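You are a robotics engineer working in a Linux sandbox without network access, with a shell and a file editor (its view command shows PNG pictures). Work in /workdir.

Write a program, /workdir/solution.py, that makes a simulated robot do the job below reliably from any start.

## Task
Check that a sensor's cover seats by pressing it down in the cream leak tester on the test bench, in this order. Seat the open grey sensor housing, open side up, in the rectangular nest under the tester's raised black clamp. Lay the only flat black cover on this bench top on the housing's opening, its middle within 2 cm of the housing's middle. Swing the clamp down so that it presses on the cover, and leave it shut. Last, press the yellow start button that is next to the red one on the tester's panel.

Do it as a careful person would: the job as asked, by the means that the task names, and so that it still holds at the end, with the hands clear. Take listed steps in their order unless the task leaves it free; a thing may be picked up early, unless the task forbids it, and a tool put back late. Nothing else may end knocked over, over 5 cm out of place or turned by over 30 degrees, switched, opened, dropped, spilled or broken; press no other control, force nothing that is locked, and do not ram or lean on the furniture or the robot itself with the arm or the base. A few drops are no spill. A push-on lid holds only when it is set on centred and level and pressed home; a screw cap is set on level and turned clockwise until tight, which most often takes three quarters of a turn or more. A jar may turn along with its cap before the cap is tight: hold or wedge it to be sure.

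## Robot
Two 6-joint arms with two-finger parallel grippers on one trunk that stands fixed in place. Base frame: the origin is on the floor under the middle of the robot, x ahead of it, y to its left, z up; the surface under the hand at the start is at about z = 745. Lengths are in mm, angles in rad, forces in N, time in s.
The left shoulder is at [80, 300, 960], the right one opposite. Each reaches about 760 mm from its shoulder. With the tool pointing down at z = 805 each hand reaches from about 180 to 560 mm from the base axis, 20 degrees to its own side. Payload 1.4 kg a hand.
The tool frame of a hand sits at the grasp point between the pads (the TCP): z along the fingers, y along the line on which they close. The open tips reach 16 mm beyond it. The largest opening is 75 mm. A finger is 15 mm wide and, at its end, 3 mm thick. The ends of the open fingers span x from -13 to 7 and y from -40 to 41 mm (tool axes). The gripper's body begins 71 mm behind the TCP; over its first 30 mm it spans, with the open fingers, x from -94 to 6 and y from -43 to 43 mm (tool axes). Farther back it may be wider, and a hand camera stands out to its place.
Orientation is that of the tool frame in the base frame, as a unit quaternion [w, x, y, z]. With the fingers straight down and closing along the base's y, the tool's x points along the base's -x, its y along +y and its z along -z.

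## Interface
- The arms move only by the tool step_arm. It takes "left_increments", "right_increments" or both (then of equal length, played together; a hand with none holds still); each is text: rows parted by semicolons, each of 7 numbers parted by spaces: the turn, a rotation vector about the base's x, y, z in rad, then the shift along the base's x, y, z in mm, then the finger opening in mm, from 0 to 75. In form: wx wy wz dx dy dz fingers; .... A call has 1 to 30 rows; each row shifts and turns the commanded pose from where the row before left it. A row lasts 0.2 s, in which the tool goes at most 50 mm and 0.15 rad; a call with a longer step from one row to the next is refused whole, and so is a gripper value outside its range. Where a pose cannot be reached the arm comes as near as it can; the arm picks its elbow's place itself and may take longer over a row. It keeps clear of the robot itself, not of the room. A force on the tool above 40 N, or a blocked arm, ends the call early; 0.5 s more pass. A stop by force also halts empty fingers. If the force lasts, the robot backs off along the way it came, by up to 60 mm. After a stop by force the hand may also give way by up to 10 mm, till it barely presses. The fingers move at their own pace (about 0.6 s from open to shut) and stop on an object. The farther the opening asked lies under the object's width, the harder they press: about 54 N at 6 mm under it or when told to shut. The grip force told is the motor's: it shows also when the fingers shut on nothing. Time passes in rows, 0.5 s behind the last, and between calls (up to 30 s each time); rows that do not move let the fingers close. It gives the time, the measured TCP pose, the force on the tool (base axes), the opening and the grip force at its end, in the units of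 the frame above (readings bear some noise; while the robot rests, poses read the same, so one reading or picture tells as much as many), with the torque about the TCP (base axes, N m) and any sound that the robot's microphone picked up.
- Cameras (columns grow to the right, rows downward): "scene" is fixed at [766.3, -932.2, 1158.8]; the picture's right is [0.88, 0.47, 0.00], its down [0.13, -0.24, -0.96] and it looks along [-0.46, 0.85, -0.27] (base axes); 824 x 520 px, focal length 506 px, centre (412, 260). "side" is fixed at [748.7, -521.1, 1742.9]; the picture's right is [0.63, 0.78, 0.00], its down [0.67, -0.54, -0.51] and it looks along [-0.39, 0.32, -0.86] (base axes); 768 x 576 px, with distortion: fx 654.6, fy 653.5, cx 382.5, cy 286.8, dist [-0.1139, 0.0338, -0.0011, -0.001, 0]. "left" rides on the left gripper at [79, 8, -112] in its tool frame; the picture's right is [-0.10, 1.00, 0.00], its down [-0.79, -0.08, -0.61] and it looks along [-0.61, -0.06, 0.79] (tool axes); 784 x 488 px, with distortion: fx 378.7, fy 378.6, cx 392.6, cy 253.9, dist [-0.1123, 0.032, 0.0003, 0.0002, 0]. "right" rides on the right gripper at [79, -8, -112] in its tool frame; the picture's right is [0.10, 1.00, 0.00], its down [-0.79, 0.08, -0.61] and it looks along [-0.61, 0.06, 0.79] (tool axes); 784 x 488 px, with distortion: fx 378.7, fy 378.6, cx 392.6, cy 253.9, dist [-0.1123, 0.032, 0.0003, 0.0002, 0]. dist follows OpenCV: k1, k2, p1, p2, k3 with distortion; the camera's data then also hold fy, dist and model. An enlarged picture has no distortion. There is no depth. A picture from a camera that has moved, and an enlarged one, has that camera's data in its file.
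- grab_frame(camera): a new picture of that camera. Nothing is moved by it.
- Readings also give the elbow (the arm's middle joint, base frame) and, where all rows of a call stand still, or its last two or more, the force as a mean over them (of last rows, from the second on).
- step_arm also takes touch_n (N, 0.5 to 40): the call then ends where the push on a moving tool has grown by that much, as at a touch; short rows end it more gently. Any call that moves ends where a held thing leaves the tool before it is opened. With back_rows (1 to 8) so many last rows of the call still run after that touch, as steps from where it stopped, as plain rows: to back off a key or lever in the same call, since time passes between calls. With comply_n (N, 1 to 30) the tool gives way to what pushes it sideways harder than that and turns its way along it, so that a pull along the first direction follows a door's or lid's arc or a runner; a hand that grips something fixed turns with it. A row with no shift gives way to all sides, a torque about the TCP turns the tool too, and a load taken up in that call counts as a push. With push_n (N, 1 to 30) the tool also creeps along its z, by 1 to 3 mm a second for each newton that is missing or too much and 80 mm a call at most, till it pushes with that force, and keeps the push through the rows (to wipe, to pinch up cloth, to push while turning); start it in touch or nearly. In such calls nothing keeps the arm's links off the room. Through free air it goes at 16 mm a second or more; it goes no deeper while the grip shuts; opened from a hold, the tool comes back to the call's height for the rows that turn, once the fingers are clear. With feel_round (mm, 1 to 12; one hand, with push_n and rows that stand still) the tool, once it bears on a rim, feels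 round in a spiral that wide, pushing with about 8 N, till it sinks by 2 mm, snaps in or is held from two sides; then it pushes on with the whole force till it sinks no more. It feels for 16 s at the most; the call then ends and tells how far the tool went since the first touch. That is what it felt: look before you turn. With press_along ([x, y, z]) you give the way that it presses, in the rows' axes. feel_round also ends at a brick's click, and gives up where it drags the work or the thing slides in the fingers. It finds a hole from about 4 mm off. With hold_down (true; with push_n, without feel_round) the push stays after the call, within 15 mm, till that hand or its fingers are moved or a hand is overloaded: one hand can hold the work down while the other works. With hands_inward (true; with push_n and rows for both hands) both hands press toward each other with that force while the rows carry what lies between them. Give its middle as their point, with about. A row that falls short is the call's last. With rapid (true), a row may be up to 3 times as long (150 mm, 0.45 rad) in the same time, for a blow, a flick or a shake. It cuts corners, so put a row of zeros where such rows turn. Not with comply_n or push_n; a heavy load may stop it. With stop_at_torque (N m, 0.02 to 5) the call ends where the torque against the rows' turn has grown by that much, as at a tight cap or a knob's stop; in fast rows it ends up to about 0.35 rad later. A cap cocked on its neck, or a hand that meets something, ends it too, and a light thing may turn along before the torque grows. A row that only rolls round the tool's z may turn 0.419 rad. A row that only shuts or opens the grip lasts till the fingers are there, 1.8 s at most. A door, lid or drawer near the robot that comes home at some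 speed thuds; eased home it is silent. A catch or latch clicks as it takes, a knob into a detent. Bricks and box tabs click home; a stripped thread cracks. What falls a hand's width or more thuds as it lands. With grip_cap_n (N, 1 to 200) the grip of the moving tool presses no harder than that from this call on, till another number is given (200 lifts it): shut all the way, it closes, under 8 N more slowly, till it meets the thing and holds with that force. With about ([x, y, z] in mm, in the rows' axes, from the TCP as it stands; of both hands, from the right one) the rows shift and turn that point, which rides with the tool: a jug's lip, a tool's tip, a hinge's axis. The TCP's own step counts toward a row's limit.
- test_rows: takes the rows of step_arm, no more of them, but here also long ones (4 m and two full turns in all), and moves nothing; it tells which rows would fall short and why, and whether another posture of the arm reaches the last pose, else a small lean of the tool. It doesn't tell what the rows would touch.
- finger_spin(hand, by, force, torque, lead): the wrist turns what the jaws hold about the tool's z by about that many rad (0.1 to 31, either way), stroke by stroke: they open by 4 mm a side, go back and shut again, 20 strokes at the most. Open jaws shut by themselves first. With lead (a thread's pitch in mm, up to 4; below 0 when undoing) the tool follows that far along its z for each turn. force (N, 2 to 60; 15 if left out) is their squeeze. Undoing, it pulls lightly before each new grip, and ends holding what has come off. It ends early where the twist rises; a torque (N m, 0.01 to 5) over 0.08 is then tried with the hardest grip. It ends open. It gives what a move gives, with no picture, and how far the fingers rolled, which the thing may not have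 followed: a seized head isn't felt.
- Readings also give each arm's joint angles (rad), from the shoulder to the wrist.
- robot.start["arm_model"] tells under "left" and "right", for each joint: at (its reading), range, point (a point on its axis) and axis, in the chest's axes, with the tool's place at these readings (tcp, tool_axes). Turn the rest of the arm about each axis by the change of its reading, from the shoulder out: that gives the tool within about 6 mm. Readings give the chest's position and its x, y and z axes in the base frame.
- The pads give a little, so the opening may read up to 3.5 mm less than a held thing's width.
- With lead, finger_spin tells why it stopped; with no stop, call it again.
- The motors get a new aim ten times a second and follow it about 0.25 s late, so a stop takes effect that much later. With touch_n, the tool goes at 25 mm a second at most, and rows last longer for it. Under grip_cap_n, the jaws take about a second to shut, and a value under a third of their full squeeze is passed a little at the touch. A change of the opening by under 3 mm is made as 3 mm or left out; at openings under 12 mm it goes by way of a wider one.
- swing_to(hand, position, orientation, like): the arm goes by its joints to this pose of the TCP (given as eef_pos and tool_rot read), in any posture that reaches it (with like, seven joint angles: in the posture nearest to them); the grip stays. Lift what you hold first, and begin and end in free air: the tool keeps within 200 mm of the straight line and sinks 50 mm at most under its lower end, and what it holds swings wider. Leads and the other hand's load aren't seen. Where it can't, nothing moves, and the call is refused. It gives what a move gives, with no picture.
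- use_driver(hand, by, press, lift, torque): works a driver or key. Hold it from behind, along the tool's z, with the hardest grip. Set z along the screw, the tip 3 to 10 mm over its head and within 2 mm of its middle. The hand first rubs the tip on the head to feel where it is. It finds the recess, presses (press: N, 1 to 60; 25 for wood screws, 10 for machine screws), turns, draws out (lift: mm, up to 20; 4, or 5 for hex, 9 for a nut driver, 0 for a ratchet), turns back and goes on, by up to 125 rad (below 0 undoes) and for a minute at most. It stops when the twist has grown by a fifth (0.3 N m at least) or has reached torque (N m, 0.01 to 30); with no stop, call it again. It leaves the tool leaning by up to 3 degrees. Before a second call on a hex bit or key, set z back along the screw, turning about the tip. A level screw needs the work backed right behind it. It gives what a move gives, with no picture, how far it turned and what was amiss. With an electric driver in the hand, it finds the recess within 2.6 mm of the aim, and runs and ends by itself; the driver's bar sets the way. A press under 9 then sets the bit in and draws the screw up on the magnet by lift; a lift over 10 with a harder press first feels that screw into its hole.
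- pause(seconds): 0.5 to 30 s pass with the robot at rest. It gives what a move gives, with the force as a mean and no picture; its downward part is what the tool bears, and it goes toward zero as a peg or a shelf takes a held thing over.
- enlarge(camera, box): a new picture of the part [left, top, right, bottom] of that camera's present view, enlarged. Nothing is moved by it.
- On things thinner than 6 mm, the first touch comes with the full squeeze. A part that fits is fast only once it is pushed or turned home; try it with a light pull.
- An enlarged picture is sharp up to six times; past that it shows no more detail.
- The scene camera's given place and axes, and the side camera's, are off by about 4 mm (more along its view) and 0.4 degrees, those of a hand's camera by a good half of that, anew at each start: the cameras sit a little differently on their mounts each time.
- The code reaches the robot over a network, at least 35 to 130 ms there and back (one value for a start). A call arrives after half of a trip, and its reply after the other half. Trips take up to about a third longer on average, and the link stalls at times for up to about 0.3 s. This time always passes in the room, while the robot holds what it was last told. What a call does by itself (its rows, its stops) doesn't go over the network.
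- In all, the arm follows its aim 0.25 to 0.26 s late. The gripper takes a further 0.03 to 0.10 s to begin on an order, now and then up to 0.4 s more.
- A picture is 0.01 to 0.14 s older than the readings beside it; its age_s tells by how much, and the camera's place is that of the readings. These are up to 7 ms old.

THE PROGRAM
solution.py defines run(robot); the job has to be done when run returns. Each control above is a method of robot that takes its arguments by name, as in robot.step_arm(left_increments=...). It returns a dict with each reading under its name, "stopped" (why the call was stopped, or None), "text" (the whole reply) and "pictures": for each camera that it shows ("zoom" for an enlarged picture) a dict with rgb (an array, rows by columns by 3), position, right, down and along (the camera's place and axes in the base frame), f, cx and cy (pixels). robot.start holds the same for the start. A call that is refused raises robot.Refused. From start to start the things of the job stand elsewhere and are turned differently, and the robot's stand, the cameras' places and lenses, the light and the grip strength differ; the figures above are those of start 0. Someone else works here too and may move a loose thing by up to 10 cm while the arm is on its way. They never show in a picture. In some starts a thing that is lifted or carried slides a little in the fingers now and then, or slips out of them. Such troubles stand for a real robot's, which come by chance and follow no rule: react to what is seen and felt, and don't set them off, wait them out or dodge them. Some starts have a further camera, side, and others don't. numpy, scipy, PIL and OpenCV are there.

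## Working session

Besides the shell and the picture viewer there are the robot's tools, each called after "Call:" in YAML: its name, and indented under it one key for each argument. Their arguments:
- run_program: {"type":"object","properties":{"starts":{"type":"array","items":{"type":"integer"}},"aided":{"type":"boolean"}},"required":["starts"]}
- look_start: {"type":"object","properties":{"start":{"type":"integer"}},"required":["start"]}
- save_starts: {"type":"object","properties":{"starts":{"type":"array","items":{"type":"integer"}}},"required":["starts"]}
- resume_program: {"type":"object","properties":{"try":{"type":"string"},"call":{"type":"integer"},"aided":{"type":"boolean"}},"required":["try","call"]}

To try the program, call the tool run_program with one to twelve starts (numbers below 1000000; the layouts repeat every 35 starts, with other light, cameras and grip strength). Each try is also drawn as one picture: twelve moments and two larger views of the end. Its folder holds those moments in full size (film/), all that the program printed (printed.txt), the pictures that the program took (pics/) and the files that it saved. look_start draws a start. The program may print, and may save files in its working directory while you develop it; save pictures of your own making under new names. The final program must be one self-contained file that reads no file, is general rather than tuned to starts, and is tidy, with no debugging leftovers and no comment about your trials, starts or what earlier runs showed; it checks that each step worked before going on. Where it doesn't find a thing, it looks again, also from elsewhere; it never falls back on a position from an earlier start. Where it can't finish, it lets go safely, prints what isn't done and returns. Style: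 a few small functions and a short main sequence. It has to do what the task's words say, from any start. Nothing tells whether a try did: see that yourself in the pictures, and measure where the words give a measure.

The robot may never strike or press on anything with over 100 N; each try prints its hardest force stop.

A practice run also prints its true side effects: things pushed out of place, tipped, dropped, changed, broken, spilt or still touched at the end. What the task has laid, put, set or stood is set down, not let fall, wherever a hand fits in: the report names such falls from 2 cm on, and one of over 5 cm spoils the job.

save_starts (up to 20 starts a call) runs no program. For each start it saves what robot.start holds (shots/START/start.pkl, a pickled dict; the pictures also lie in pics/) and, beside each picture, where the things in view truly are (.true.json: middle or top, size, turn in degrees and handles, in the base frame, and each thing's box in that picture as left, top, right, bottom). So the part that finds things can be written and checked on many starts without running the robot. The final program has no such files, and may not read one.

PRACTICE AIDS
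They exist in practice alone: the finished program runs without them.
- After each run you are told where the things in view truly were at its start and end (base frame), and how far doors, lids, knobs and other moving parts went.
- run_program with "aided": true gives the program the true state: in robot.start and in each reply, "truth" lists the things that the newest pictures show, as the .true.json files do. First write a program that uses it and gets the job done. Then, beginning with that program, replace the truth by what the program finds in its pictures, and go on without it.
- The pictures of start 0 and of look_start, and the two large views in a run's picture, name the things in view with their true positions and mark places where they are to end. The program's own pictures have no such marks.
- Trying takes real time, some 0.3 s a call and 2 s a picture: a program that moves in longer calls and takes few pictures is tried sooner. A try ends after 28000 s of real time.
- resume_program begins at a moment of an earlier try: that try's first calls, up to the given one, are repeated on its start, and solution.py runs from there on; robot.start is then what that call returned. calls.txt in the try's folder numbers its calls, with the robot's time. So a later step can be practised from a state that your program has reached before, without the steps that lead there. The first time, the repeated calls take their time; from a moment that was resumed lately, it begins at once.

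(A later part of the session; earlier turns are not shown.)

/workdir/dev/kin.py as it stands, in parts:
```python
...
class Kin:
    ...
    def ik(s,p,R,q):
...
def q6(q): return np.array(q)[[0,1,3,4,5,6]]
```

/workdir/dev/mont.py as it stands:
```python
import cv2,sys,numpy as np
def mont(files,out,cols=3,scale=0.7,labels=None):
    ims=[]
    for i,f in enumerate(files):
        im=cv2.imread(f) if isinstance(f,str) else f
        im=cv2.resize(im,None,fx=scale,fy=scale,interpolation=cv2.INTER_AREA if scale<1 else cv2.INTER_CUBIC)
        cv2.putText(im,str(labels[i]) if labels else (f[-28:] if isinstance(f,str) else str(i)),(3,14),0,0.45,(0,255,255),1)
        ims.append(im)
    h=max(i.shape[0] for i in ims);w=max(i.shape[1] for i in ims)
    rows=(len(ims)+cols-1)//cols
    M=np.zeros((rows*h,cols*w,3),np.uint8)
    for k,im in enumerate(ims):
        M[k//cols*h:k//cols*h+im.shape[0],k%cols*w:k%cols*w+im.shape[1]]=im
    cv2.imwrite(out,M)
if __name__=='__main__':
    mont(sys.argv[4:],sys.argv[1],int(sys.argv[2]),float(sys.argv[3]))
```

```bash
cd /workdir && cat > dev/lag.py <<'E'
import sys; sys.path.insert(0,'dev')
from kin import *
from explib import quatR
np.set_printoptions(precision=2,suppress=True,linewidth=170)
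for run,s in (('006_start8',8),('006_start0',0)):
    st=pickle.load(open(f'shots/{s}/start.pkl','rb')); k=Kin(st['arm_model']['right'])
    L=[l for l in pickle.load(open(f'runs/{run}/log.pkl','rb')) if l.get('cam')=='right']
    q0=q6(st['right_joint angles'])
    for l in L:
        q=q6(l['last']['right_joint angles']); qc,e=k.ik(*l['cmd'],q)
        print(l['tag'].ljust(8),'dq',np.degrees(q-q0).round(1),'lag',np.degrees(qc-q),'cart',(l['cmd'][0]-l['last']['right_eef_pos']).round(1)); q0=q
E
python3 dev/lag.py; python3 - <<'E'
import pickle
st=pickle.load(open('/workdir/shots/0/start.pkl','rb'))
print(st['arm_model']['right']); print(st.keys())
E
```

```text
0        dq [ 32.3 -19.7 -16.9  28.    4.7  32.1] lag [  5.68   9.14 -18.64   0.22   1.16   5.83] cart [ 1.3 37.4 25.7]
1        dq [  1.9  -6.1  27.3 -20.7   0.1   1.9] lag [  6.09   4.91 -10.97   6.54   1.35   6.23] cart [-0.9 37.  25.3]
2        dq [ -2.7   7.3   9.1 -17.6   0.2  -2.5] lag [ 5.41  3.67 -8.82  6.46  0.72  5.4 ] cart [-2.1 35.6 18.8]
3        dq [ -6.3  15.6 -14.5  -0.9  -0.9  -6.1] lag [  4.76   3.16 -10.09   7.42   0.57   4.56] cart [ 2.4 38.4 22.7]
4        dq [-2.2  6.8 -5.5 -5.9  1.1 -2.5] lag [ 4.59  2.85 -9.85  7.4   1.41  4.3 ] cart [ 4.2 37.6 22.8]
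5        dq [0.1 0.  0.  0.  0.3 0. ] lag [ 4.47  2.85 -9.83  7.39  1.13  4.3 ] cart [ 3.8 37.8 22.7]
6        dq [-1.7  8.1 -6.2 -2.2 -0.2 -1.4] lag [ 4.43  2.58 -9.54  7.45  0.89  3.95] cart [ 2.4 38.6 21.5]
7        dq [-10.  -20.5  19.9   4.6  -8.8 -39.1] lag [ 5.81  0.05 -5.94  6.14  1.02  5.4 ] cart [-2.2 35.8 25.1]
8        dq [  5.   18.1 -22.1  13.8   2.6 -25.3] lag [ 4.86  2.04 -8.53  6.7   0.61  4.56] cart [ 1.3 36.5 22.8]
9        dq [  7.1   6.2  -3.6  -2.4   0.3 -22.9] lag [ 4.43  2.65 -9.7   7.03  0.27  4.16] cart [ 1.2 37.8 20.9]
10       dq [  1.3   1.3 -13.9  12.2  -0.1  45.9] lag [  4.36   5.19 -13.95   9.2    0.38   4.46] cart [-0.6 37.9 21.9]
11       dq [ 7.2 -4.2  8.1 -7.8  9.  81.8] lag [  4.01   4.56 -14.72  10.38   0.53   4.18] cart [-0.2 37.2 30. ]
12       dq [-9.3  5.8 -3.9  1.9 -8.2 20.7] lag [  3.74   4.04 -12.19   8.65  -0.42   4.27] cart [ 1.5 36.  21.8]
13       dq [-4.3 -0.8  7.8 -6.1 -0.1 25.9] lag [ 4.11  1.03 -8.59  7.14 -0.3   4.45] cart [ 2.  35.9 29.2]
14       dq [-3.5  5.7 -7.5  0.9  0.  -3.1] lag [ 3.99  1.99 -8.53  7.04 -0.3   3.93] cart [ 0.5 36.1 20.6]
15       dq [-0.5  6.3 -8.4  2.4  0.  -0.6] lag [ 3.75  2.27 -9.01  6.95 -0.3   3.74] cart [ 1.3 35.1 20.3]
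16       dq [ 0.2 -3.5  8.  -5.7 -0.1  0.2] lag [ 4.34  0.14 -6.4   7.63 -0.19  4.33] cart [-7.8 35.2 25.5]
17       dq [ 1.   0.  -0.3  1.1  0.5  1.3] lag [ 4.43  1.06 -7.85  7.34 -0.71  4.14] cart [-3.3 40.1 25.2]
18       dq [-0.5 -0.2  0.5 -0.5 -0.1 -0.7] lag [ 3.82  0.37 -6.57  7.05 -0.59  3.7 ] cart [-4.3 33.3 25.3]
19       dq [-1.1 -0.5  1.1 -0.6 -0.8 -1.5] lag [ 3.76  0.03 -6.14  6.89  0.21  4.1 ] cart [-3.1 30.2 25.4]
20       dq [ 0.4  0.  -0.1  0.2  0.   0.8] lag [ 4.51  0.88 -7.61  7.45  0.21  4.44] cart [-2.2 37.2 25.3]
21       dq [ 0.4 -1.5  3.  -2.1  0.3  0.5] lag [ 4.51 -0.09 -6.01  7.41 -0.13  4.33] cart [-7.9 36.4 25.7]
22       dq [-0.1  0.7 -2.6  2.3  0.   0. ] lag [ 4.22  1.68 -8.01  7.17 -0.13  3.93] cart [-0.9 36.  20.3]
23       dq [ 0.1  0.1 -0.9  1.9  0.   0. ] lag [ 4.11  0.92 -8.21  6.99 -0.13  3.93] cart [ 1.7 36.5 27.6]
24       dq [-0.1  0.   0.  -1.   0.   0. ] lag [ 4.22  1.57 -7.09  6.25 -0.13  3.93] cart [-2.  35.9 18. ]
25       dq [ 10.3 -20.6  16.6  -2.1  18.3 -35.8] lag [  4.55   2.89 -11.09   9.54   0.86   4.45] cart [ 0.7 36.3 27.8]
26       dq [ -2.6  -1.4  -9.5  -5.   -8.8 -48.4] lag [  4.01   4.   -13.04   9.15   1.32   3.38] cart [ 3.  35.7 30.2]
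27       dq [ -6.9  -3.5  19.9 -13.3 -24.7  -4.8] lag [ 4.84  0.19 -6.6   5.08  1.52  4.2 ] cart [ 0.5 36.  27.5]
28       dq [ 14.1  12.9 -22.7  26.   39.4  15.4] lag [  4.12   6.04 -15.36  12.05   0.49   4.8 ] cart [ 0.3 37.4 22.8]
29       dq [  1.8 -30.1  37.6 -12.8 -19.   -0.4] lag [ 5.47  2.87 -9.63  7.5   0.72  5.46] cart [-1.3 36.6 26.3]
0        dq [ 21.9 -33.8  -2.3  28.    3.5  21.6] lag [ 4.3   0.74 -7.58  0.28  1.16  4.41] cart [-11.2  12.6  26.3]
1        dq [  2.   -7.8  25.8 -18.5   0.4   2. ] lag [ 4.69 -0.89 -4.22  5.16  1.13  4.78] cart [-11.7  12.2  21.3]
2        dq [ -2.5   8.1  11.5 -20.7   0.2  -2.1] lag [ 3.69 -2.08 -2.72  5.79  0.42  3.47] cart [-13.2  11.8  19. ]
3        dq [ -5.1  17.5 -12.5  -4.8  -0.9  -5.2] lag [ 2.55 -2.31 -2.72  5.33  0.33  2.51] cart [-7.9 12.3 22.8]
4        dq [-1.6  7.5 -4.8 -7.4  0.8 -1.7] lag [ 2.28 -2.71 -1.67  4.47  0.64  2.02] cart [-7.8 11.5 21.3]
5        dq [-0.2  0.  -0.1  0.1 -0.1  0. ] lag [ 2.51 -2.71 -1.61  4.41  0.7   2.02] cart [-8.4 12.6 21.2]
6        dq [-1.   8.7 -5.1 -3.8 -0.2 -1.1] lag [ 2.15 -3.05 -0.58  3.86  0.59  1.87] cart [-9.7 11.6 20.1]
7        dq [-13.7 -17.4  11.6  12.   -8.1 -43.1] lag [ 1.72 -4.82 -0.18  4.71 -0.07  1.7 ] cart [-13.5   9.8  23.2]
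8        dq [  7.3  15.5 -15.7   8.3   4.2 -22.4] lag [ 2.4  -2.95 -0.42  3.86  0.51  1.7 ] cart [-10.6  11.8  19.9]
9        dq [  8.3   4.7  -0.1  -4.8   0.3 -21.7] lag [ 2.76 -2.92  0.12  3.52  0.23  2.08] cart [-13.1  13.8  17.7]
10       dq [ 2.3  0.1 -9.9 11.2  0.  46.4] lag [ 2.38 -3.2  -1.73  4.28  0.22  2.64] cart [-9.6 13.  27.4]
11       dq [ 7.9 -5.9  7.2 -7.3  8.2 82.8] lag [ 2.68 -2.93 -2.    4.92  0.51  2.66] cart [-12.1  12.5  25.7]
12       dq [-10.7   8.   -5.    2.   -7.6  19.4] lag [ 1.95 -2.6  -0.99  3.85 -0.41  2.24] cart [-9.6 12.2 21.2]
13       dq [-4.9  0.2  3.6 -4.1  0.  25. ] lag [ 1.68 -3.4   1.23  2.77 -0.41  2.06] cart [-13.9   9.8  17. ]
14       dq [-3.5  7.4 -6.4 -0.5  0.  -2.9] lag [ 1.54 -3.76  1.3   2.6  -0.41  1.35] cart [-11.5  11.3  20.1]
15       dq [-0.3  5.2 -6.   0.7  0.  -0.3] lag [ 1.51 -3.54  1.76  1.99 -0.41  1.26] cart [-11.3  10.9  18.4]
16       dq [ 0.  -2.8  5.6 -5.9 -0.1  0.2] lag [ 1.88 -4.72  3.05  4.97 -0.29  1.47] cart [-29.4  11.   19.9]
17       dq [0.5 0.  0.  0.2 0.2 1.1] lag [ 2.77 -4.43  2.55  5.01 -0.52  1.78] cart [-28.5  17.8  20. ]
18       dq [-0.4 -0.1  0.1 -0.2  0.  -0.5] lag [ 1.77 -4.66  2.94  4.97 -0.52  0.83] cart [-29.   10.3  20.1]
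19       dq [-0.8 -0.2  0.7 -0.9 -1.3 -1. ] lag [ 1.16 -4.68  2.67  5.71  0.8   0.46] cart [-28.8   2.8  20.2]
20       dq [ 0.4  0.   0.   0.1 -0.1  0.6] lag [ 2.17 -4.44  2.25  5.77  0.91  1.24] cart [-28.5  10.1  20.1]
21       dq [ 0.1 -1.6  2.6 -2.8  0.3  0. ] lag [ 2.26 -4.75  2.94  7.24  0.62  1.44] cart [-37.8  10.1  18.6]
22       dq [ 0.1  0.8 -2.1  2.7  0.3  0. ] lag [ 1.94 -3.63  1.73  5.88  0.28  1.24] cart [-27.8  10.4  16.8]
23       dq [-0.1 -0.1 -0.3  4.8  0.   0. ] lag [ 2.06 -4.49  1.2   2.92  0.28  1.24] cart [-9.7 12.6 26. ]
24       dq [ 0.1  0.1  0.1 -1.3  0.  -0.1] lag [ 1.94 -3.63  1.96  2.39  0.28  1.35] cart [-14.7  12.   16.8]
25       dq [ 10.5 -23.1  15.6  -1.4  17.5 -36. ] lag [ 2.68 -3.59 -1.24  5.42  0.73  2.13] cart [-13.5  11.3  24.3]
26       dq [ -2.5  -1.6  -9.4  -3.1 -11.3 -47.4] lag [ 1.99 -2.53 -3.28  5.37  0.77  1.36] cart [-8.6 10.3 29. ]
27       dq [ -8.6  -0.4  12.8  -6.4 -24.3  -7.6] lag [ 2.02 -3.61  0.6   3.24  0.46  1.9 ] cart [-15.6  10.6  16.1]
28       dq [ 17.2   7.7 -10.1  13.7  42.3  18.1] lag [ 2.72 -1.43 -3.08  6.26  0.5   3.22] cart [-10.4  13.7  21.5]
29       dq [ -1.1 -29.   27.6  -1.5 -20.   -2.2] lag [ 3.52 -3.23 -2.72  6.24  0.31  3.18] cart [-13.4  11.   23.6]
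{'at': [-0.00157, 0.466, 0.0, 1.62857, 1.04266, 1.56521, -0.00541], 'range': [[-2.58309, 3.01942], [-1.53589, 2.05949], [0.0, 0.0], [0.03491, 3.05433], [-1.53589, 1.53589], [0.03491, 3.10669], [-2.05949, 2.05949]], 'point': [[60.0, -300.0, -40.9], [80.0, -300.0, 0.0], [80.0, -300.0, 0.0], [198.6, -300.2, 235.9], [440.8, -300.6, 165.3], [480.6, -300.7, 91.5], [441.3, -300.4, 56.0]], 'axis': [[0.0, 0.0, 1.0], [0.0016, 1.0, 0.0], [0.0, 0.0, 0.0], [0.0016, 1.0, 0.0], [0.0016, 1.0, 0.0], [-1.0, 0.0016, -0.0044], [0.0044, 0.0057, -1.0]], 'slides': [False, False, False, False, False, False, False], 'tcp': [397.8, -299.9, -75.2], 'tool_axes': [[-1.0, -0.0037, -0.0045], [-0.0038, 1.0, 0.0056], [0.0044, 0.0057, -1.0]]}
dict_keys(['stopped', 'text', 'clock', 'left_eef_pos', 'left_tool_rot', 'left_ft_force', 'left_moment', 'left_gripper_width', 'left_grasp_force', 'left_joint angles', 'left_elbow', 'right_eef_pos', 'right_tool_rot', 'right_ft_force', 'right_moment', 'right_gripper_width', 'right_grasp_force', 'right_joint angles', 'right_elbow', 'chest position', 'chest axes', 'pictures', 'arm_model'])
```

```bash
cd /workdir && cat dev/kin.py > solution.py && cat >> solution.py <<'E'
def quatR(q): return Rot.from_quat([q[1],q[2],q[3],q[0]]).as_matrix()
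def toolR(yaw=0,pitch=0,roll=0):
    return (Rot.from_euler('z',yaw,degrees=True)*Rot.from_euler('y',-pitch,degrees=True)*Rot.from_euler('x',roll,degrees=True)).as_matrix()@np.diag([-1.,1,-1])
def run(robot):
    k=Kin(robot.start['arm_model']['right']); L=[]; rng=np.random.default_rng(0)
    st=dict(p=np.array(robot.start['right_eef_pos']),R=quatR(robot.start['right_tool_rot']),q=q6(robot.start['right_joint angles']))
    def go(p,R,tag,v=30,hold=0):
        q,e=k.ik(np.array(p,float),R,st['q'])
        if e>0.1 or q[2]<0.3: print('skip',tag); return
        rv=Rot.from_matrix(R@st['R'].T).as_rotvec(); d=p-st['p']; n=int(max(1,np.ceil(np.linalg.norm(d)/v),np.ceil(np.linalg.norm(rv)/0.13)))
        r=robot.step_arm(right_increments='; '.join([' '.join('%.5f'%x for x in [*(rv/n),*(d/n),75])]*n+['0 0 0 0 0 0 75']*hold))
        st.update(p=np.array(p,float),R=R,q=q); L.append((tag,q,q6(r['right_joint angles']),st['p'],np.array(r['right_eef_pos']),r['right_ft_force'],r['clock']))
    for i in range(12):
        go(np.array([rng.uniform(280,400),rng.uniform(-520,-100),rng.uniform(820,900)]),toolR(rng.uniform(-60,60),rng.uniform(-5,20)),'big')
    R=toolR(-90); p=np.array([520,-380,800.])
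    go(p+[-100,0,40],R,'big'); go(p,R,'big')
    for d in [(0,0,-5),(0,0,-5),(0,0,-5),(0,0,5),(0,0,5),(0,0,5),(0,0,5),(-2,0,0),(-2,0,0),(-2,0,0),(-2,0,0),(-2,0,0),(2,0,0),(2,0,0),(2,0,0),(2,0,0),(2,0,0),(0,2,0),(0,2,0),(0,2,0),(0,2,0),(0,2,0),(0,-2,0),(0,-2,0),(0,-2,0),(0,-2,0),(0,-2,0),(0,0,0),(0,0,0)]:
        p=p+d; go(p,R,str(d))
    pickle.dump(L,open('lag.pkl','wb'))
E
```

```text
(no output)
```

Call:
run_program:
  starts: [4,5,8]
  aided: true

```text
start 4: the program ran to its end; ended at 55 s after 43 calls; force stops 0; side effects: none; picture: runs/008_start4/film.png
truly, at the start (base frame, mm): sensor housing middle [374.0, -85.0, 756.0], turned -156.0 degrees; leak tester nest top [540.0, -200.0, 775.0], turned -90.0 degrees; cover middle [393.0, -364.0, 746.0], turned -22.0 degrees; leak tester clamp middle [613.0, -200.0, 900.0], turned to 85.0 degrees (shut 0.0, open 85.0); leak tester start button middle [723.0, -235.0, 995.0], slid to -0.0 (shut 0.0, open 5.0); pin press power switch middle [458.0, 265.0, 787.0], turned to 0.0 degrees (shut 0.0, open 90.0); pin press right start button middle [515.0, 250.0, 822.0], slid to -0.0 (shut 0.0, open 5.0); pin press left start button middle [515.0, 470.0, 822.0], slid to -0.0 (shut 0.0, open 5.0); pin press ram middle [594.0, 345.0, 989.0], slid to -0.0 (shut 0.0, open 68.0); connector pin row middle [594.0, 141.0, 774.0], slid to 0.0 (shut 0.0, open 6.0); capacitor middle [636.0, 162.0, 909.0], turned -89.0 degrees; capacitor middle [636.0, 118.0, 909.0], turned -88.0 degrees; capacitor middle [682.0, 162.0, 909.0], turned -88.0 degrees; parts bin middle [649.0, 141.0, 795.0], turned -90.0 degrees; leak tester power switch middle [718.0, -395.0, 990.0], turned to 90.0 degrees (shut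 0.0, open 90.0); parts bin middle [705.0, 141.0, 936.0], turned -90.0 degrees
truly, at the end (base frame, mm): sensor housing middle [374.0, -85.0, 756.0], turned -156.0 degrees; leak tester nest top [540.0, -200.0, 775.0], turned -90.0 degrees; cover middle [393.0, -364.0, 746.0], turned -22.0 degrees; leak tester clamp middle [613.0, -200.0, 900.0], turned to 85.0 degrees (shut 0.0, open 85.0); leak tester start button middle [723.0, -235.0, 995.0], slid to -0.0 (shut 0.0, open 5.0); pin press power switch middle [458.0, 265.0, 787.0], turned to 0.0 degrees (shut 0.0, open 90.0); pin press right start button middle [515.0, 250.0, 822.0], slid to -0.0 (shut 0.0, open 5.0); pin press left start button middle [515.0, 470.0, 822.0], slid to -0.0 (shut 0.0, open 5.0); pin press ram middle [594.0, 345.0, 989.0], slid to -0.0 (shut 0.0, open 68.0); leak tester power switch middle [718.0, -395.0, 990.0], turned to 90.0 degrees (shut 0.0, open 90.0); capacitor middle [636.0, 162.0, 909.0], turned -89.0 degrees; capacitor middle [636.0, 118.0, 909.0], turned -88.0 degrees; capacitor middle [682.0, 162.0, 909.0], turned -88.0 degrees; parts bin middle [649.0, 141.0, 795.0], turned -90.0 degrees; parts bin middle [705.0, 141.0, 936.0], turned -90.0 degrees; relay middle [600.0, 32.0, 765.0], turned -92.0 degrees
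truly, parts that move: leak tester clamp turns from 0 (shut) to 85 (open) degrees: 85 at the start, 85 to 85 on the way, 85 at the end; leak tester start button slides from 0 (shut) to 5 (open) mm: -0 at the start, -0 to -0 on the way, -0 at the end; pin press power switch turns from 0 (shut) to 90 (open) degrees: 0 at the start, 0 to 0 on the way, 0 at the end; pin press right start button slides from 0 (shut) to 5 (open) mm: -0 at the start, -0 to -0 on the way, -0 at the end; pin press left start button slides from 0 (shut) to 5 (open) mm: -0 at the start, -0 to -0 on the way, -0 at the end; pin press ram slides from 0 (shut) to 68 (open) mm: -0 at the start, -0 to -0 on the way, -0 at the end; connector pin row slides from 0 (shut) to 6 (open) mm: 0 at the start, 0 to 0 on the way, 0 at the end; leak tester power switch turns from 0 (shut) to 90 (open) degrees: 90 at the start, 90 to 90 on the way, 90 at the end

start 5: the program ran to its end; ended at 56 s after 43 calls; force stops 0; side effects: none; picture: runs/008_start5/film.png
truly, at the start (base frame, mm): sensor housing middle [435.0, 132.0, 756.0], turned -100.0 degrees; leak tester nest top [540.0, -150.0, 775.0], turned -90.0 degrees; cover middle [441.0, -317.0, 746.0], turned -152.0 degrees; leak tester clamp middle [613.0, -150.0, 900.0], turned to 85.0 degrees (shut 0.0, open 85.0); leak tester start button middle [723.0, -185.0, 995.0], slid to -0.0 (shut 0.0, open 5.0); pin press power switch middle [458.0, 315.0, 787.0], turned to 0.0 degrees (shut 0.0, open 90.0); pin press right start button middle [515.0, 300.0, 822.0], slid to -0.0 (shut 0.0, open 5.0); pin press ram middle [594.0, 395.0, 989.0], slid to -0.0 (shut 0.0, open 68.0); capacitor middle [636.0, 212.0, 909.0], turned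 -89.0 degrees; pin press left start button middle [515.0, 520.0, 822.0], slid to -0.0 (shut 0.0, open 5.0); connector pin row middle [603.0, 191.0, 774.0], slid to 0.0 (shut 0.0, open 6.0); connector middle [603.0, 191.0, 759.0], turned -88.0 degrees; capacitor middle [636.0, 168.0, 909.0], turned -88.0 degrees; connector pin row middle [659.0, 190.0, 774.0], slid to 0.0 (shut 0.0, open 6.0); parts bin middle [658.0, 191.0, 795.0], turned -90.0 degrees; connector middle [659.0, 190.0, 759.0], turned -88.0 degrees
truly, at the end (base frame, mm): sensor housing middle [435.0, 132.0, 756.0], turned -100.0 degrees; leak tester nest top [540.0, -150.0, 775.0], turned -90.0 degrees; cover middle [441.0, -317.0, 746.0], turned -152.0 degrees; leak tester clamp middle [613.0, -150.0, 900.0], turned to 85.0 degrees (shut 0.0, open 85.0); leak tester start button middle [723.0, -185.0, 995.0], slid to -0.0 (shut 0.0, open 5.0); pin press power switch middle [458.0, 315.0, 787.0], turned to 0.0 degrees (shut 0.0, open 90.0); pin press right start button middle [515.0, 300.0, 822.0], slid to -0.0 (shut 0.0, open 5.0); pin press ram middle [594.0, 395.0, 989.0], slid to -0.0 (shut 0.0, open 68.0); capacitor middle [636.0, 212.0, 909.0], turned -89.0 degrees; pin press left start button middle [515.0, 520.0, 822.0], slid to -0.0 (shut 0.0, open 5.0); connector pin row middle [603.0, 191.0, 774.0], slid to 0.0 (shut 0.0, open 6.0); connector middle [603.0, 191.0, 759.0], turned -88.0 degrees; leak tester power switch middle [718.0, -345.0, 990.0], turned to 90.0 degrees (shut 0.0, open 90.0); capacitor middle [636.0, 168.0, 909.0], turned -88.0 degrees; connector pin row middle [659.0, 190.0, 774.0], slid to 0.0 (shut 0.0, open 6.0); parts bin middle [658.0, 191.0, 795.0], turned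 -90.0 degrees
truly, parts that move: leak tester clamp turns from 0 (shut) to 85 (open) degrees: 85 at the start, 85 to 85 on the way, 85 at the end; leak tester start button slides from 0 (shut) to 5 (open) mm: -0 at the start, -0 to -0 on the way, -0 at the end; pin press power switch turns from 0 (shut) to 90 (open) degrees: 0 at the start, 0 to 0 on the way, 0 at the end; pin press right start button slides from 0 (shut) to 5 (open) mm: -0 at the start, -0 to -0 on the way, -0 at the end; pin press ram slides from 0 (shut) to 68 (open) mm: -0 at the start, -0 to -0 on the way, -0 at the end; pin press left start button slides from 0 (shut) to 5 (open) mm: -0 at the start, -0 to -0 on the way, -0 at the end; connector pin row slides from 0 (shut) to 6 (open) mm: 0 at the start, 0 to 0 on the way, 0 at the end; leak tester power switch turns from 0 (shut) to 90 (open) degrees: 90 at the start, 90 to 90 on the way, 90 at the end

start 8: the program ran to its end; ended at 55 s after 43 calls; force stops 0; side effects: none; picture: runs/008_start8/film.png
truly, at the start (base frame, mm): sensor housing middle [502.0, 86.0, 756.0], turned -132.0 degrees; leak tester nest top [540.0, -100.0, 775.0], turned -90.0 degrees; cover middle [378.0, -219.0, 746.0], turned -112.0 degrees; leak tester clamp middle [613.0, -100.0, 900.0], turned to 85.0 degrees (shut 0.0, open 85.0); leak tester start button middle [723.0, -135.0, 995.0], slid to -0.0 (shut 0.0, open 5.0); pin press power switch middle [458.0, 365.0, 787.0], turned to 0.0 degrees (shut 0.0, open 90.0); pin press right start button middle [515.0, 350.0, 822.0], slid to -0.0 (shut 0.0, open 5.0); capacitor middle [636.0, 262.0, 909.0], turned -89.0 degrees; connector pin row middle [609.0, 241.0, 774.0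], slid to 0.0 (shut 0.0, open 6.0); connector middle [609.0, 241.0, 759.0], turned -88.0 degrees; pin press ram middle [594.0, 445.0, 989.0], slid to -0.0 (shut 0.0, open 68.0); connector pin row middle [665.0, 240.0, 774.0], slid to 0.0 (shut 0.0, open 6.0); pin press left start button middle [515.0, 570.0, 822.0], slid to -0.0 (shut 0.0, open 5.0); parts bin middle [664.0, 241.0, 795.0], turned -90.0 degrees; connector middle [665.0, 240.0, 759.0], turned -88.0 degrees; relay middle [615.0, 132.0, 765.0], turned -92.0 degrees
truly, at the end (base frame, mm): sensor housing middle [502.0, 86.0, 756.0], turned -132.0 degrees; leak tester nest top [540.0, -100.0, 775.0], turned -90.0 degrees; cover middle [378.0, -219.0, 746.0], turned -112.0 degrees; leak tester clamp middle [613.0, -100.0, 900.0], turned to 85.0 degrees (shut 0.0, open 85.0); leak tester start button middle [723.0, -135.0, 995.0], slid to -0.0 (shut 0.0, open 5.0); pin press power switch middle [458.0, 365.0, 787.0], turned to 0.0 degrees (shut 0.0, open 90.0); pin press right start button middle [515.0, 350.0, 822.0], slid to -0.0 (shut 0.0, open 5.0); capacitor middle [636.0, 262.0, 909.0], turned -89.0 degrees; connector pin row middle [609.0, 241.0, 774.0], slid to 0.0 (shut 0.0, open 6.0); connector middle [609.0, 241.0, 759.0], turned -88.0 degrees; pin press ram middle [594.0, 445.0, 989.0], slid to -0.0 (shut 0.0, open 68.0); leak tester power switch middle [718.0, -295.0, 990.0], turned to 90.0 degrees (shut 0.0, open 90.0); connector pin row middle [665.0, 240.0, 774.0], slid to 0.0 (shut 0.0, open 6.0); pin press left start button middle [515.0, 570.0, 822.0], slid to -0.0 (shut 0.0, open 5.0); parts bin middle [664.0, 241.0, 795.0], turned -90.0 degrees; connector middle [665.0, 240.0, 759.0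], turned -88.0 degrees
truly, parts that move: leak tester clamp turns from 0 (shut) to 85 (open) degrees: 85 at the start, 85 to 85 on the way, 85 at the end; leak tester start button slides from 0 (shut) to 5 (open) mm: -0 at the start, -0 to -0 on the way, -0 at the end; pin press power switch turns from 0 (shut) to 90 (open) degrees: 0 at the start, 0 to 0 on the way, 0 at the end; pin press right start button slides from 0 (shut) to 5 (open) mm: -0 at the start, -0 to -0 on the way, -0 at the end; connector pin row slides from 0 (shut) to 6 (open) mm: 0 at the start, 0 to 0 on the way, 0 at the end; pin press ram slides from 0 (shut) to 68 (open) mm: -0 at the start, -0 to -0 on the way, -0 at the end; pin press left start button slides from 0 (shut) to 5 (open) mm: -0 at the start, -0 to -0 on the way, -0 at the end; leak tester power switch turns from 0 (shut) to 90 (open) degrees: 90 at the start, 90 to 90 on the way, 90 at the end
```

```bash
cd /workdir && cat > dev/lag.py <<'E'
import numpy as np,pickle
np.set_printoptions(precision=2,suppress=True,linewidth=170)
for s in (4,5,8):
    L=pickle.load(open(f'runs/008_start{s}/lag.pkl','rb'))
    qc=np.degrees([l[1] for l in L]); q=np.degrees([l[2] for l in L]); lag=qc-q; dq=np.diff(qc,axis=0)
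    big=np.array([l[0]=='big' for l in L])[1:]
    print('start',s)
    for j in range(6):
        a=lag[1:,j][big&(dq[:,j]>2)]; b=lag[1:,j][big&(dq[:,j]<-2)]
        print(' J',j+1,'up %.2f±%.2f down %.2f±%.2f'%(a.mean(),a.std(),b.mean(),b.std()))
    if s==4:
      for i,l in enumerate(L):
        if i: print(l[0].ljust(11),dq[i-1].round(1),'lag',lag[i],'cart',(l[3]-l[4]).round(1),np.round(l[5]))
E
python3 dev/lag.py
```

```text
start 4
 J 1 up 0.24±0.19 down -0.04±0.12
 J 2 up 0.37±0.12 down -0.27±0.46
 J 3 up 0.06±0.50 down -0.33±0.26
 J 4 up 0.18±0.18 down -0.08±0.25
 J 5 up 0.46±0.10 down -0.24±0.14
 J 6 up 0.31±0.18 down -0.42±0.23
big         [ 25.7  -6.   -6.1   5.9  -9.2 -36.6] lag [ 0.38 -0.36 -0.71  0.25 -0.27 -0.14] cart [3.2 2.9 4.8] [-5. -1. -3.]
big         [-40.8  15.  -22.9  14.    4.5  19.9] lag [ 0.1   0.61 -0.72  0.42  0.55  0.55] cart [ 0.6 -1.5 -0.7] [-7.  5. -2.]
big         [ 61.  -14.7  26.   -2.5  -0.5  29.5] lag [-0.17  0.5  -0.47  0.37 -0.32 -0.05] cart [ 0.5  0.2 -0.4] [-3. -2.  0.]
big         [ -61.    -3.9    1.6   -0.5  -12.5 -102.1] lag [-0.04 -0.09 -0.52  0.9  -0.21 -0.45] cart [-0.  -0.   2.3] [-3.  3. -2.]
big         [ 71.1   8.3 -15.9   3.   10.9  65.8] lag [ 0.23  0.34 -0.18 -0.12  0.3   0.39] cart [ 0.3  1.  -1.4] [-4. -4. -1.]
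big         [-44.8   3.6  12.2 -11.5  -7.4 -48.6] lag [-0.28  0.37 -0.37 -0.07 -0.43 -0.8 ] cart [ 2.1 -0.9 -0.6] [-7.  2.  1.]
big         [ 10.5 -14.3   2.5  15.9   1.6 -15.3] lag [ 0.38 -0.64  0.75  0.25  0.28 -0.24] cart [-4.1  0.9  0.5] [ 4.  0. -1.]
big         [-18.6  12.4  -9.1  -5.5   3.3  52.8] lag [-0.04  0.2  -0.02 -0.36  0.51  0.49] cart [ 0.7 -1.9 -1.1] [-2.  2. -1.]
big         [-4.   0.7 -1.7 -8.1  7.4 25.6] lag [ 0.    0.23 -0.34 -0.27  0.49  0.28] cart [ 1.8 -2.3  0.1] [-1. -1. -0.]
big         [ -3.    5.2 -11.8  17.4  -6.    0.9] lag [ 0.08  0.36 -0.3   0.26 -0.01  0.18] cart [ 0.8  0.5 -0.5] [-1.  1. -1.]
big         [ 11.7 -12.8  19.6  -0.3  -3.   -8.9] lag [ 0.27 -0.78  0.34  0.21 -0.27 -0.45] cart [-1.4  1.8  2.2] [ 6. -3.  1.]
big         [ -7.1  20.8 -18.7  -5.5   1.3  50.7] lag [-0.09  0.28 -0.29 -0.08  0.27  0.18] cart [ 1.3 -2.  -1.1] [-7.  3.  1.]
big         [  3.9  24.3 -32.8   8.5  -0.    3.9] lag [ 0.33  0.42 -0.06  0.    0.39  0.32] cart [-0.6  1.6 -3.1] [-9.  2. -1.]
(0, 0, -5)  [-0.   0.4  0.4 -0.8  0.  -0. ] lag [ 0.22  0.32  0.35 -0.41  0.39  0.21] cart [-1.1  1.1 -4.2] [-4.  1.  2.]
(0, 0, -5)  [ 0.   0.4  0.4 -0.8  0.  -0. ] lag [ 0.22  0.34  0.74 -0.6   0.39  0.21] cart [-2.2  0.9 -6.2] [-1. -1.  1.]
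(0, 0, -5)  [ 0.   0.4  0.4 -0.8  0.   0. ] lag [ 0.22  0.26  1.11 -0.71  0.39  0.21] cart [-3.7  1.8 -6.8] [-1.  0.  2.]
(0, 0, 5)   [-0.  -0.4 -0.4  0.8 -0.   0. ] lag [ 0.22 -0.18  0.57 -0.14  0.39  0.21] cart [-1.8  1.1 -1.3] [ 0. -0. -0.]
(0, 0, 5)   [-0.  -0.4 -0.4  0.8 -0.   0. ] lag [ 0.22 -0.48  0.18 -0.01  0.39  0.21] cart [0.9 0.4 3.4] [-1.  0. -0.]
(0, 0, 5)   [-0.  -0.4 -0.4  0.8 -0.   0. ] lag [ 0.22 -0.89 -0.24  0.13  0.39  0.21] cart [ 3.7 -0.1  7.3] [ 4. -2. -2.]
(0, 0, 5)   [-0.  -0.4 -0.5  0.8 -0.   0. ] lag [ 0.1  -1.28  0.22 -0.24  0.39  0.21] cart [ 3.2 -0.3  8.1] [-1. -0. -3.]
(-2, 0, 0)  [-0.1 -0.5  1.  -0.4  0.  -0.1] lag [ 0.16 -1.16  0.66 -0.28  0.39  0.14] cart [ 0.7 -0.1  6.1] [ 8. -3. -1.]
(-2, 0, 0)  [-0.1 -0.5  0.9 -0.4  0.  -0.1] lag [ 0.09 -1.2   0.57 -0.44  0.39  0.08] cart [ 1.6 -0.4  6.3] [ 3. -1.  0.]
(-2, 0, 0)  [-0.1 -0.5  0.9 -0.4 -0.  -0.1] lag [ 0.03 -1.35  0.92 -0.52  0.39  0.02] cart [ 1.2 -0.8  6.9] [ 6. -2. -1.]
(-2, 0, 0)  [-0.1 -0.5  0.9 -0.4 -0.  -0.1] lag [ 0.08 -1.26  0.74 -0.49  0.27 -0.05] cart [ 1.2 -1.2  6.4] [ 6. -2.  0.]
(-2, 0, 0)  [-0.1 -0.5  0.9 -0.4 -0.  -0.1] lag [ 0.01 -1.17  0.55 -0.39  0.27 -0.11] cart [ 1.3 -1.5  6.5] [ 5. -1. -1.]
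(2, 0, 0)   [ 0.1  0.5 -0.9  0.4 -0.   0.1] lag [ 0.08 -0.75 -0.28 -0.1   0.27 -0.05] cart [ 3.3 -1.7  6.3] [-3.  2. -2.]
(2, 0, 0)   [ 0.1  0.5 -0.9  0.4  0.   0.1] lag [ 0.03 -0.21 -0.15  0.15  0.27  0.02] cart [ 0.6 -1.3  2.2] [ 2.  0. -1.]
(2, 0, 0)   [ 0.1  0.5 -0.9  0.4 -0.   0.1] lag [ 0.09  0.23 -0.28  0.18  0.27  0.08] cart [ 0.2 -0.6 -0.8] [-4.  1.  0.]
(2, 0, 0)   [ 0.1  0.5 -0.9  0.4 -0.   0.1] lag [ 0.16  0.5  -0.36 -0.01  0.27  0.03] cart [ 0.  -0.1 -2.9] [-8.  1.  0.]
(2, 0, 0)   [ 0.1  0.5 -1.   0.5  0.   0.1] lag [ 0.1   0.56 -0.41  0.16  0.27  0.09] cart [-0.1 -0.2 -2.8] [-9.  2.  1.]
(0, 2, 0)   [ 0.2 -0.1  0.3 -0.1 -0.   0.2] lag [ 0.28  0.42 -0.15  0.04  0.27  0.27] cart [-0.5  1.3 -3. ] [-4.  1.  0.]
(0, 2, 0)   [ 0.2 -0.1  0.3 -0.1 -0.   0.2] lag [ 0.17  0.28  0.1  -0.07  0.27  0.21] cart [-1.2  0.5 -3.2] [-0.  0.  0.]
(0, 2, 0)   [ 0.2 -0.1  0.2 -0.1 -0.   0.2] lag [ 0.23  0.15  0.35 -0.19  0.39  0.22] cart [-1.5  1.2 -2.8] [-2. -1.  1.]
(0, 2, 0)   [ 0.2 -0.1  0.2 -0.1 -0.   0.2] lag [ 0.23  0.02  0.48 -0.19  0.39  0.28] cart [-1.3  1.6 -2.2] [ 1. -1.  1.]
(0, 2, 0)   [ 0.2 -0.1  0.2 -0.1 -0.   0.2] lag [ 0.3  -0.1   0.31 -0.19  0.39  0.28] cart [-0.3  1.3 -0.5] [-3. -1.  0.]
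(0, -2, 0)  [-0.2  0.1 -0.2  0.1  0.  -0.2] lag [ 0.18  0.02  0.08 -0.08  0.39  0.05] cart [ 0.2  0.3 -0.4] [-5.  1. -1.]
(0, -2, 0)  [-0.2  0.1 -0.2  0.1 -0.  -0.2] lag [-0.    0.15 -0.16 -0.08  0.27 -0.18] cart [ 0.3 -1.  -0.7] [-4.  1. -0.]
(0, -2, 0)  [-0.2  0.1 -0.2  0.1 -0.  -0.2] lag [-0.12  0.28 -0.41  0.04  0.27 -0.3 ] cart [ 0.4 -2.1 -0.7] [-4.  2. -0.]
(0, -2, 0)  [-0.2  0.1 -0.3  0.1 -0.  -0.2] lag [-0.12  0.42 -0.26 -0.07  0.27 -0.36] cart [-0.2 -1.9 -2.3] [-5.  2.  1.]
(0, -2, 0)  [-0.2  0.1 -0.3  0.1 -0.  -0.2] lag [-0.18  0.55 -0.29  0.05  0.27 -0.37] cart [-0.9 -2.3 -3. ] [-6.  2.  1.]
(0, 0, 0)   [0. 0. 0. 0. 0. 0.] lag [-0.18  0.44 -0.29  0.05  0.27 -0.37] cart [-0.9 -2.2 -3. ] [-6.  2.  0.]
(0, 0, 0)   [0. 0. 0. 0. 0. 0.] lag [-0.18  0.44 -0.29  0.05  0.27 -0.37] cart [-1.  -2.2 -3. ] [-6.  2. -1.]
start 5
 J 1 up 0.31±0.16 down -0.12±0.15
 J 2 up 0.30±0.26 down -0.28±0.64
 J 3 up 0.11±0.62 down -0.43±0.28
 J 4 up 0.34±0.19 down -0.01±0.20
 J 5 up 0.27±0.16 down -0.27±0.15
 J 6 up 0.32±0.11 down -0.28±0.32
start 8
 J 1 up 0.15±0.14 down -0.06±0.18
 J 2 up 0.45±0.26 down -0.28±0.62
 J 3 up -0.16±0.62 down -0.60±0.29
 J 4 up 0.49±0.25 down 0.07±0.17
 J 5 up 0.31±0.13 down -0.22±0.16
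 J 6 up 0.24±0.17 down -0.15±0.08
```

```bash
cd /workdir && ls runs/005_start5/pics runs/005_start8/pics | grep png | tr '\n' ' '; python3 dev/mont.py dev/m1.png 3 0.65 $(ls runs/005_start5/pics/*.png | tail -n +4 | head -9)
```

```text
000_left.png 000_right.png 000_scene.png 000_side.png 001_zoom.png 002_zoom.png 003_zoom.png 004_zoom.png 005_zoom.png 006_zoom.png 000_left.png 000_right.png 000_scene.png 000_side.png 001_zoom.png 002_zoom.png 003_zoom.png 004_zoom.png 005_zoom.png 006_zoom.png 
```

View /workdir/dev/m1.png

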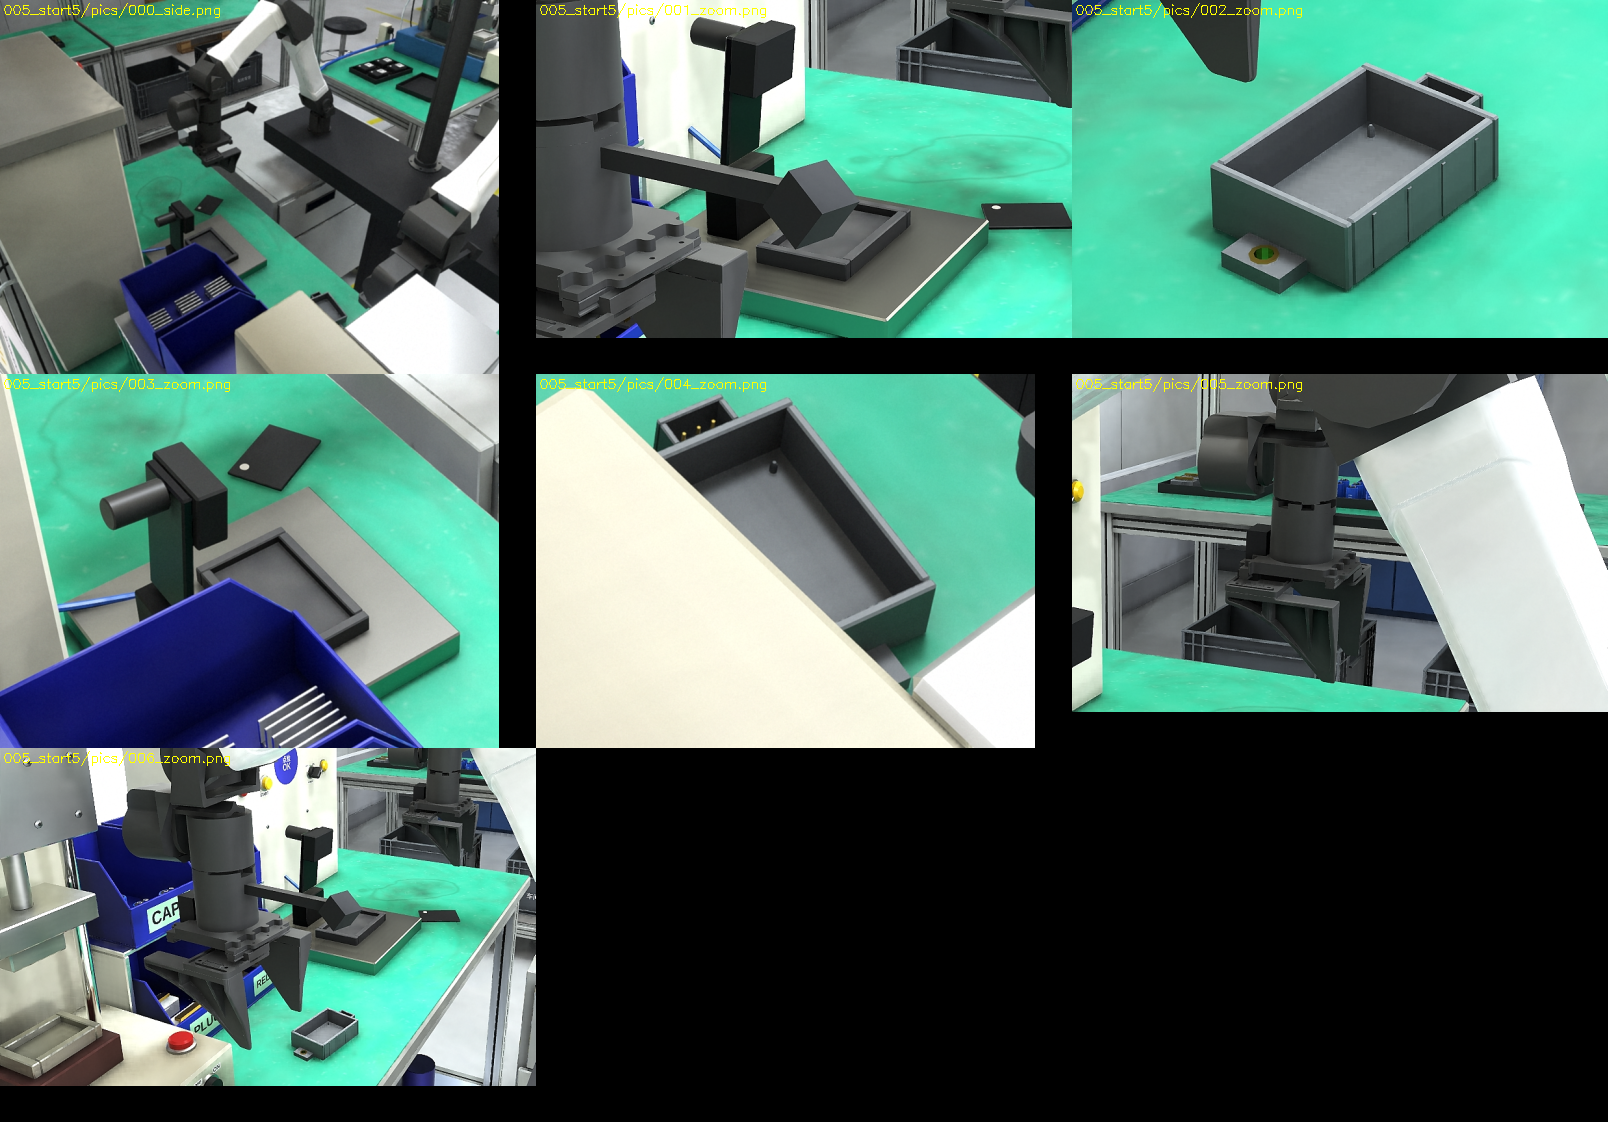

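```bash
cd /workdir && python3 - <<'E'
import json,glob,numpy as np
from collections import defaultdict
R=defaultdict(list)
for s in range(35):
    T=[t for f in glob.glob(f'shots/{s}/pics/*.true.json') for t in json.load(open(f))['things']]
    N=np.array([t for t in T if 'nest' in t['name']][0]['top'])-[0,0,30]
    seen=set()
    for t in T:
        if 'centre' in t and t['name'] in('parts bin','spare scanner','sensor housing','cover'):
            c=tuple(np.array(t['centre'])-N)
            if c in seen: continue
            seen.add(c); R[t['name']].append((s,)+tuple(int(v) for v in c)+(t.get('size'),t.get('yaw')))
print(sorted(set((r[1:4],tuple(r[4]),r[5]) for r in R['parts bin'])))
print(R['spare scanner'])
for k in('sensor housing','cover'):
    a=np.array([r[1:3] for r in R[k]]); print(k,a.min(0),a.max(0))
E
for s in 11 20 39; do grep -l scanner shots/$s/pics/*.true.json; done
```

```text
[((98, 341, 50), (122.0, 180.0, 100.0), -90.0), ((101, 341, 50), (122.0, 180.0, 100.0), -90.0), ((103, 341, 50), (122.0, 180.0, 100.0), -90.0), ((105, 209, 50), (122.0, 180.0, 100.0), -90.0), ((105, 341, 50), (122.0, 180.0, 100.0), -90.0), ((107, 341, 50), (122.0, 180.0, 100.0), -90.0), ((108, 341, 50), (122.0, 180.0, 100.0), -90.0), ((109, 341, 50), (122.0, 180.0, 100.0), -90.0), ((110, 341, 50), (122.0, 180.0, 100.0), -90.0), ((111, 341, 50), (122.0, 180.0, 100.0), -90.0), ((117, 341, 50), (122.0, 180.0, 100.0), -90.0), ((118, 341, 50), (122.0, 180.0, 100.0), -90.0), ((124, 341, 50), (122.0, 180.0, 100.0), -90.0), ((127, 341, 50), (122.0, 180.0, 100.0), -90.0), ((130, 341, 50), (122.0, 180.0, 100.0), -90.0), ((131, 341, 50), (122.0, 180.0, 100.0), -90.0), ((132, 341, 50), (122.0, 180.0, 100.0), -90.0), ((133, 341, 50), (122.0, 180.0, 100.0), -90.0), ((137, 341, 50), (122.0,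 180.0, 100.0), -90.0), ((141, 341, 50), (122.0, 180.0, 100.0), -90.0), ((143, 341, 50), (122.0, 180.0, 100.0), -90.0), ((144, 341, 50), (122.0, 180.0, 100.0), -90.0), ((165, 341, 191), (122.0, 180.0, 100.0), -90.0)]
[(11, 49, 807, 122, [64.0, 78.0, 148.0], -90.0), (20, 49, 807, 122, [64.0, 78.0, 148.0], -90.0)]
sensor housing [-176   62] [-38 332]
cover [-175 -323] [-30 -63]
shots/11/pics/000_left.true.json
shots/11/pics/000_right.true.json
shots/11/pics/000_scene.true.json
shots/11/pics/000_side.true.json
shots/20/pics/000_left.true.json
shots/20/pics/000_right.true.json
shots/20/pics/000_scene.true.json
shots/20/pics/000_side.true.json
shots/39/pics/000_left.true.json
shots/39/pics/000_right.true.json
shots/39/pics/000_scene.true.json
shots/39/pics/000_side.true.json
```

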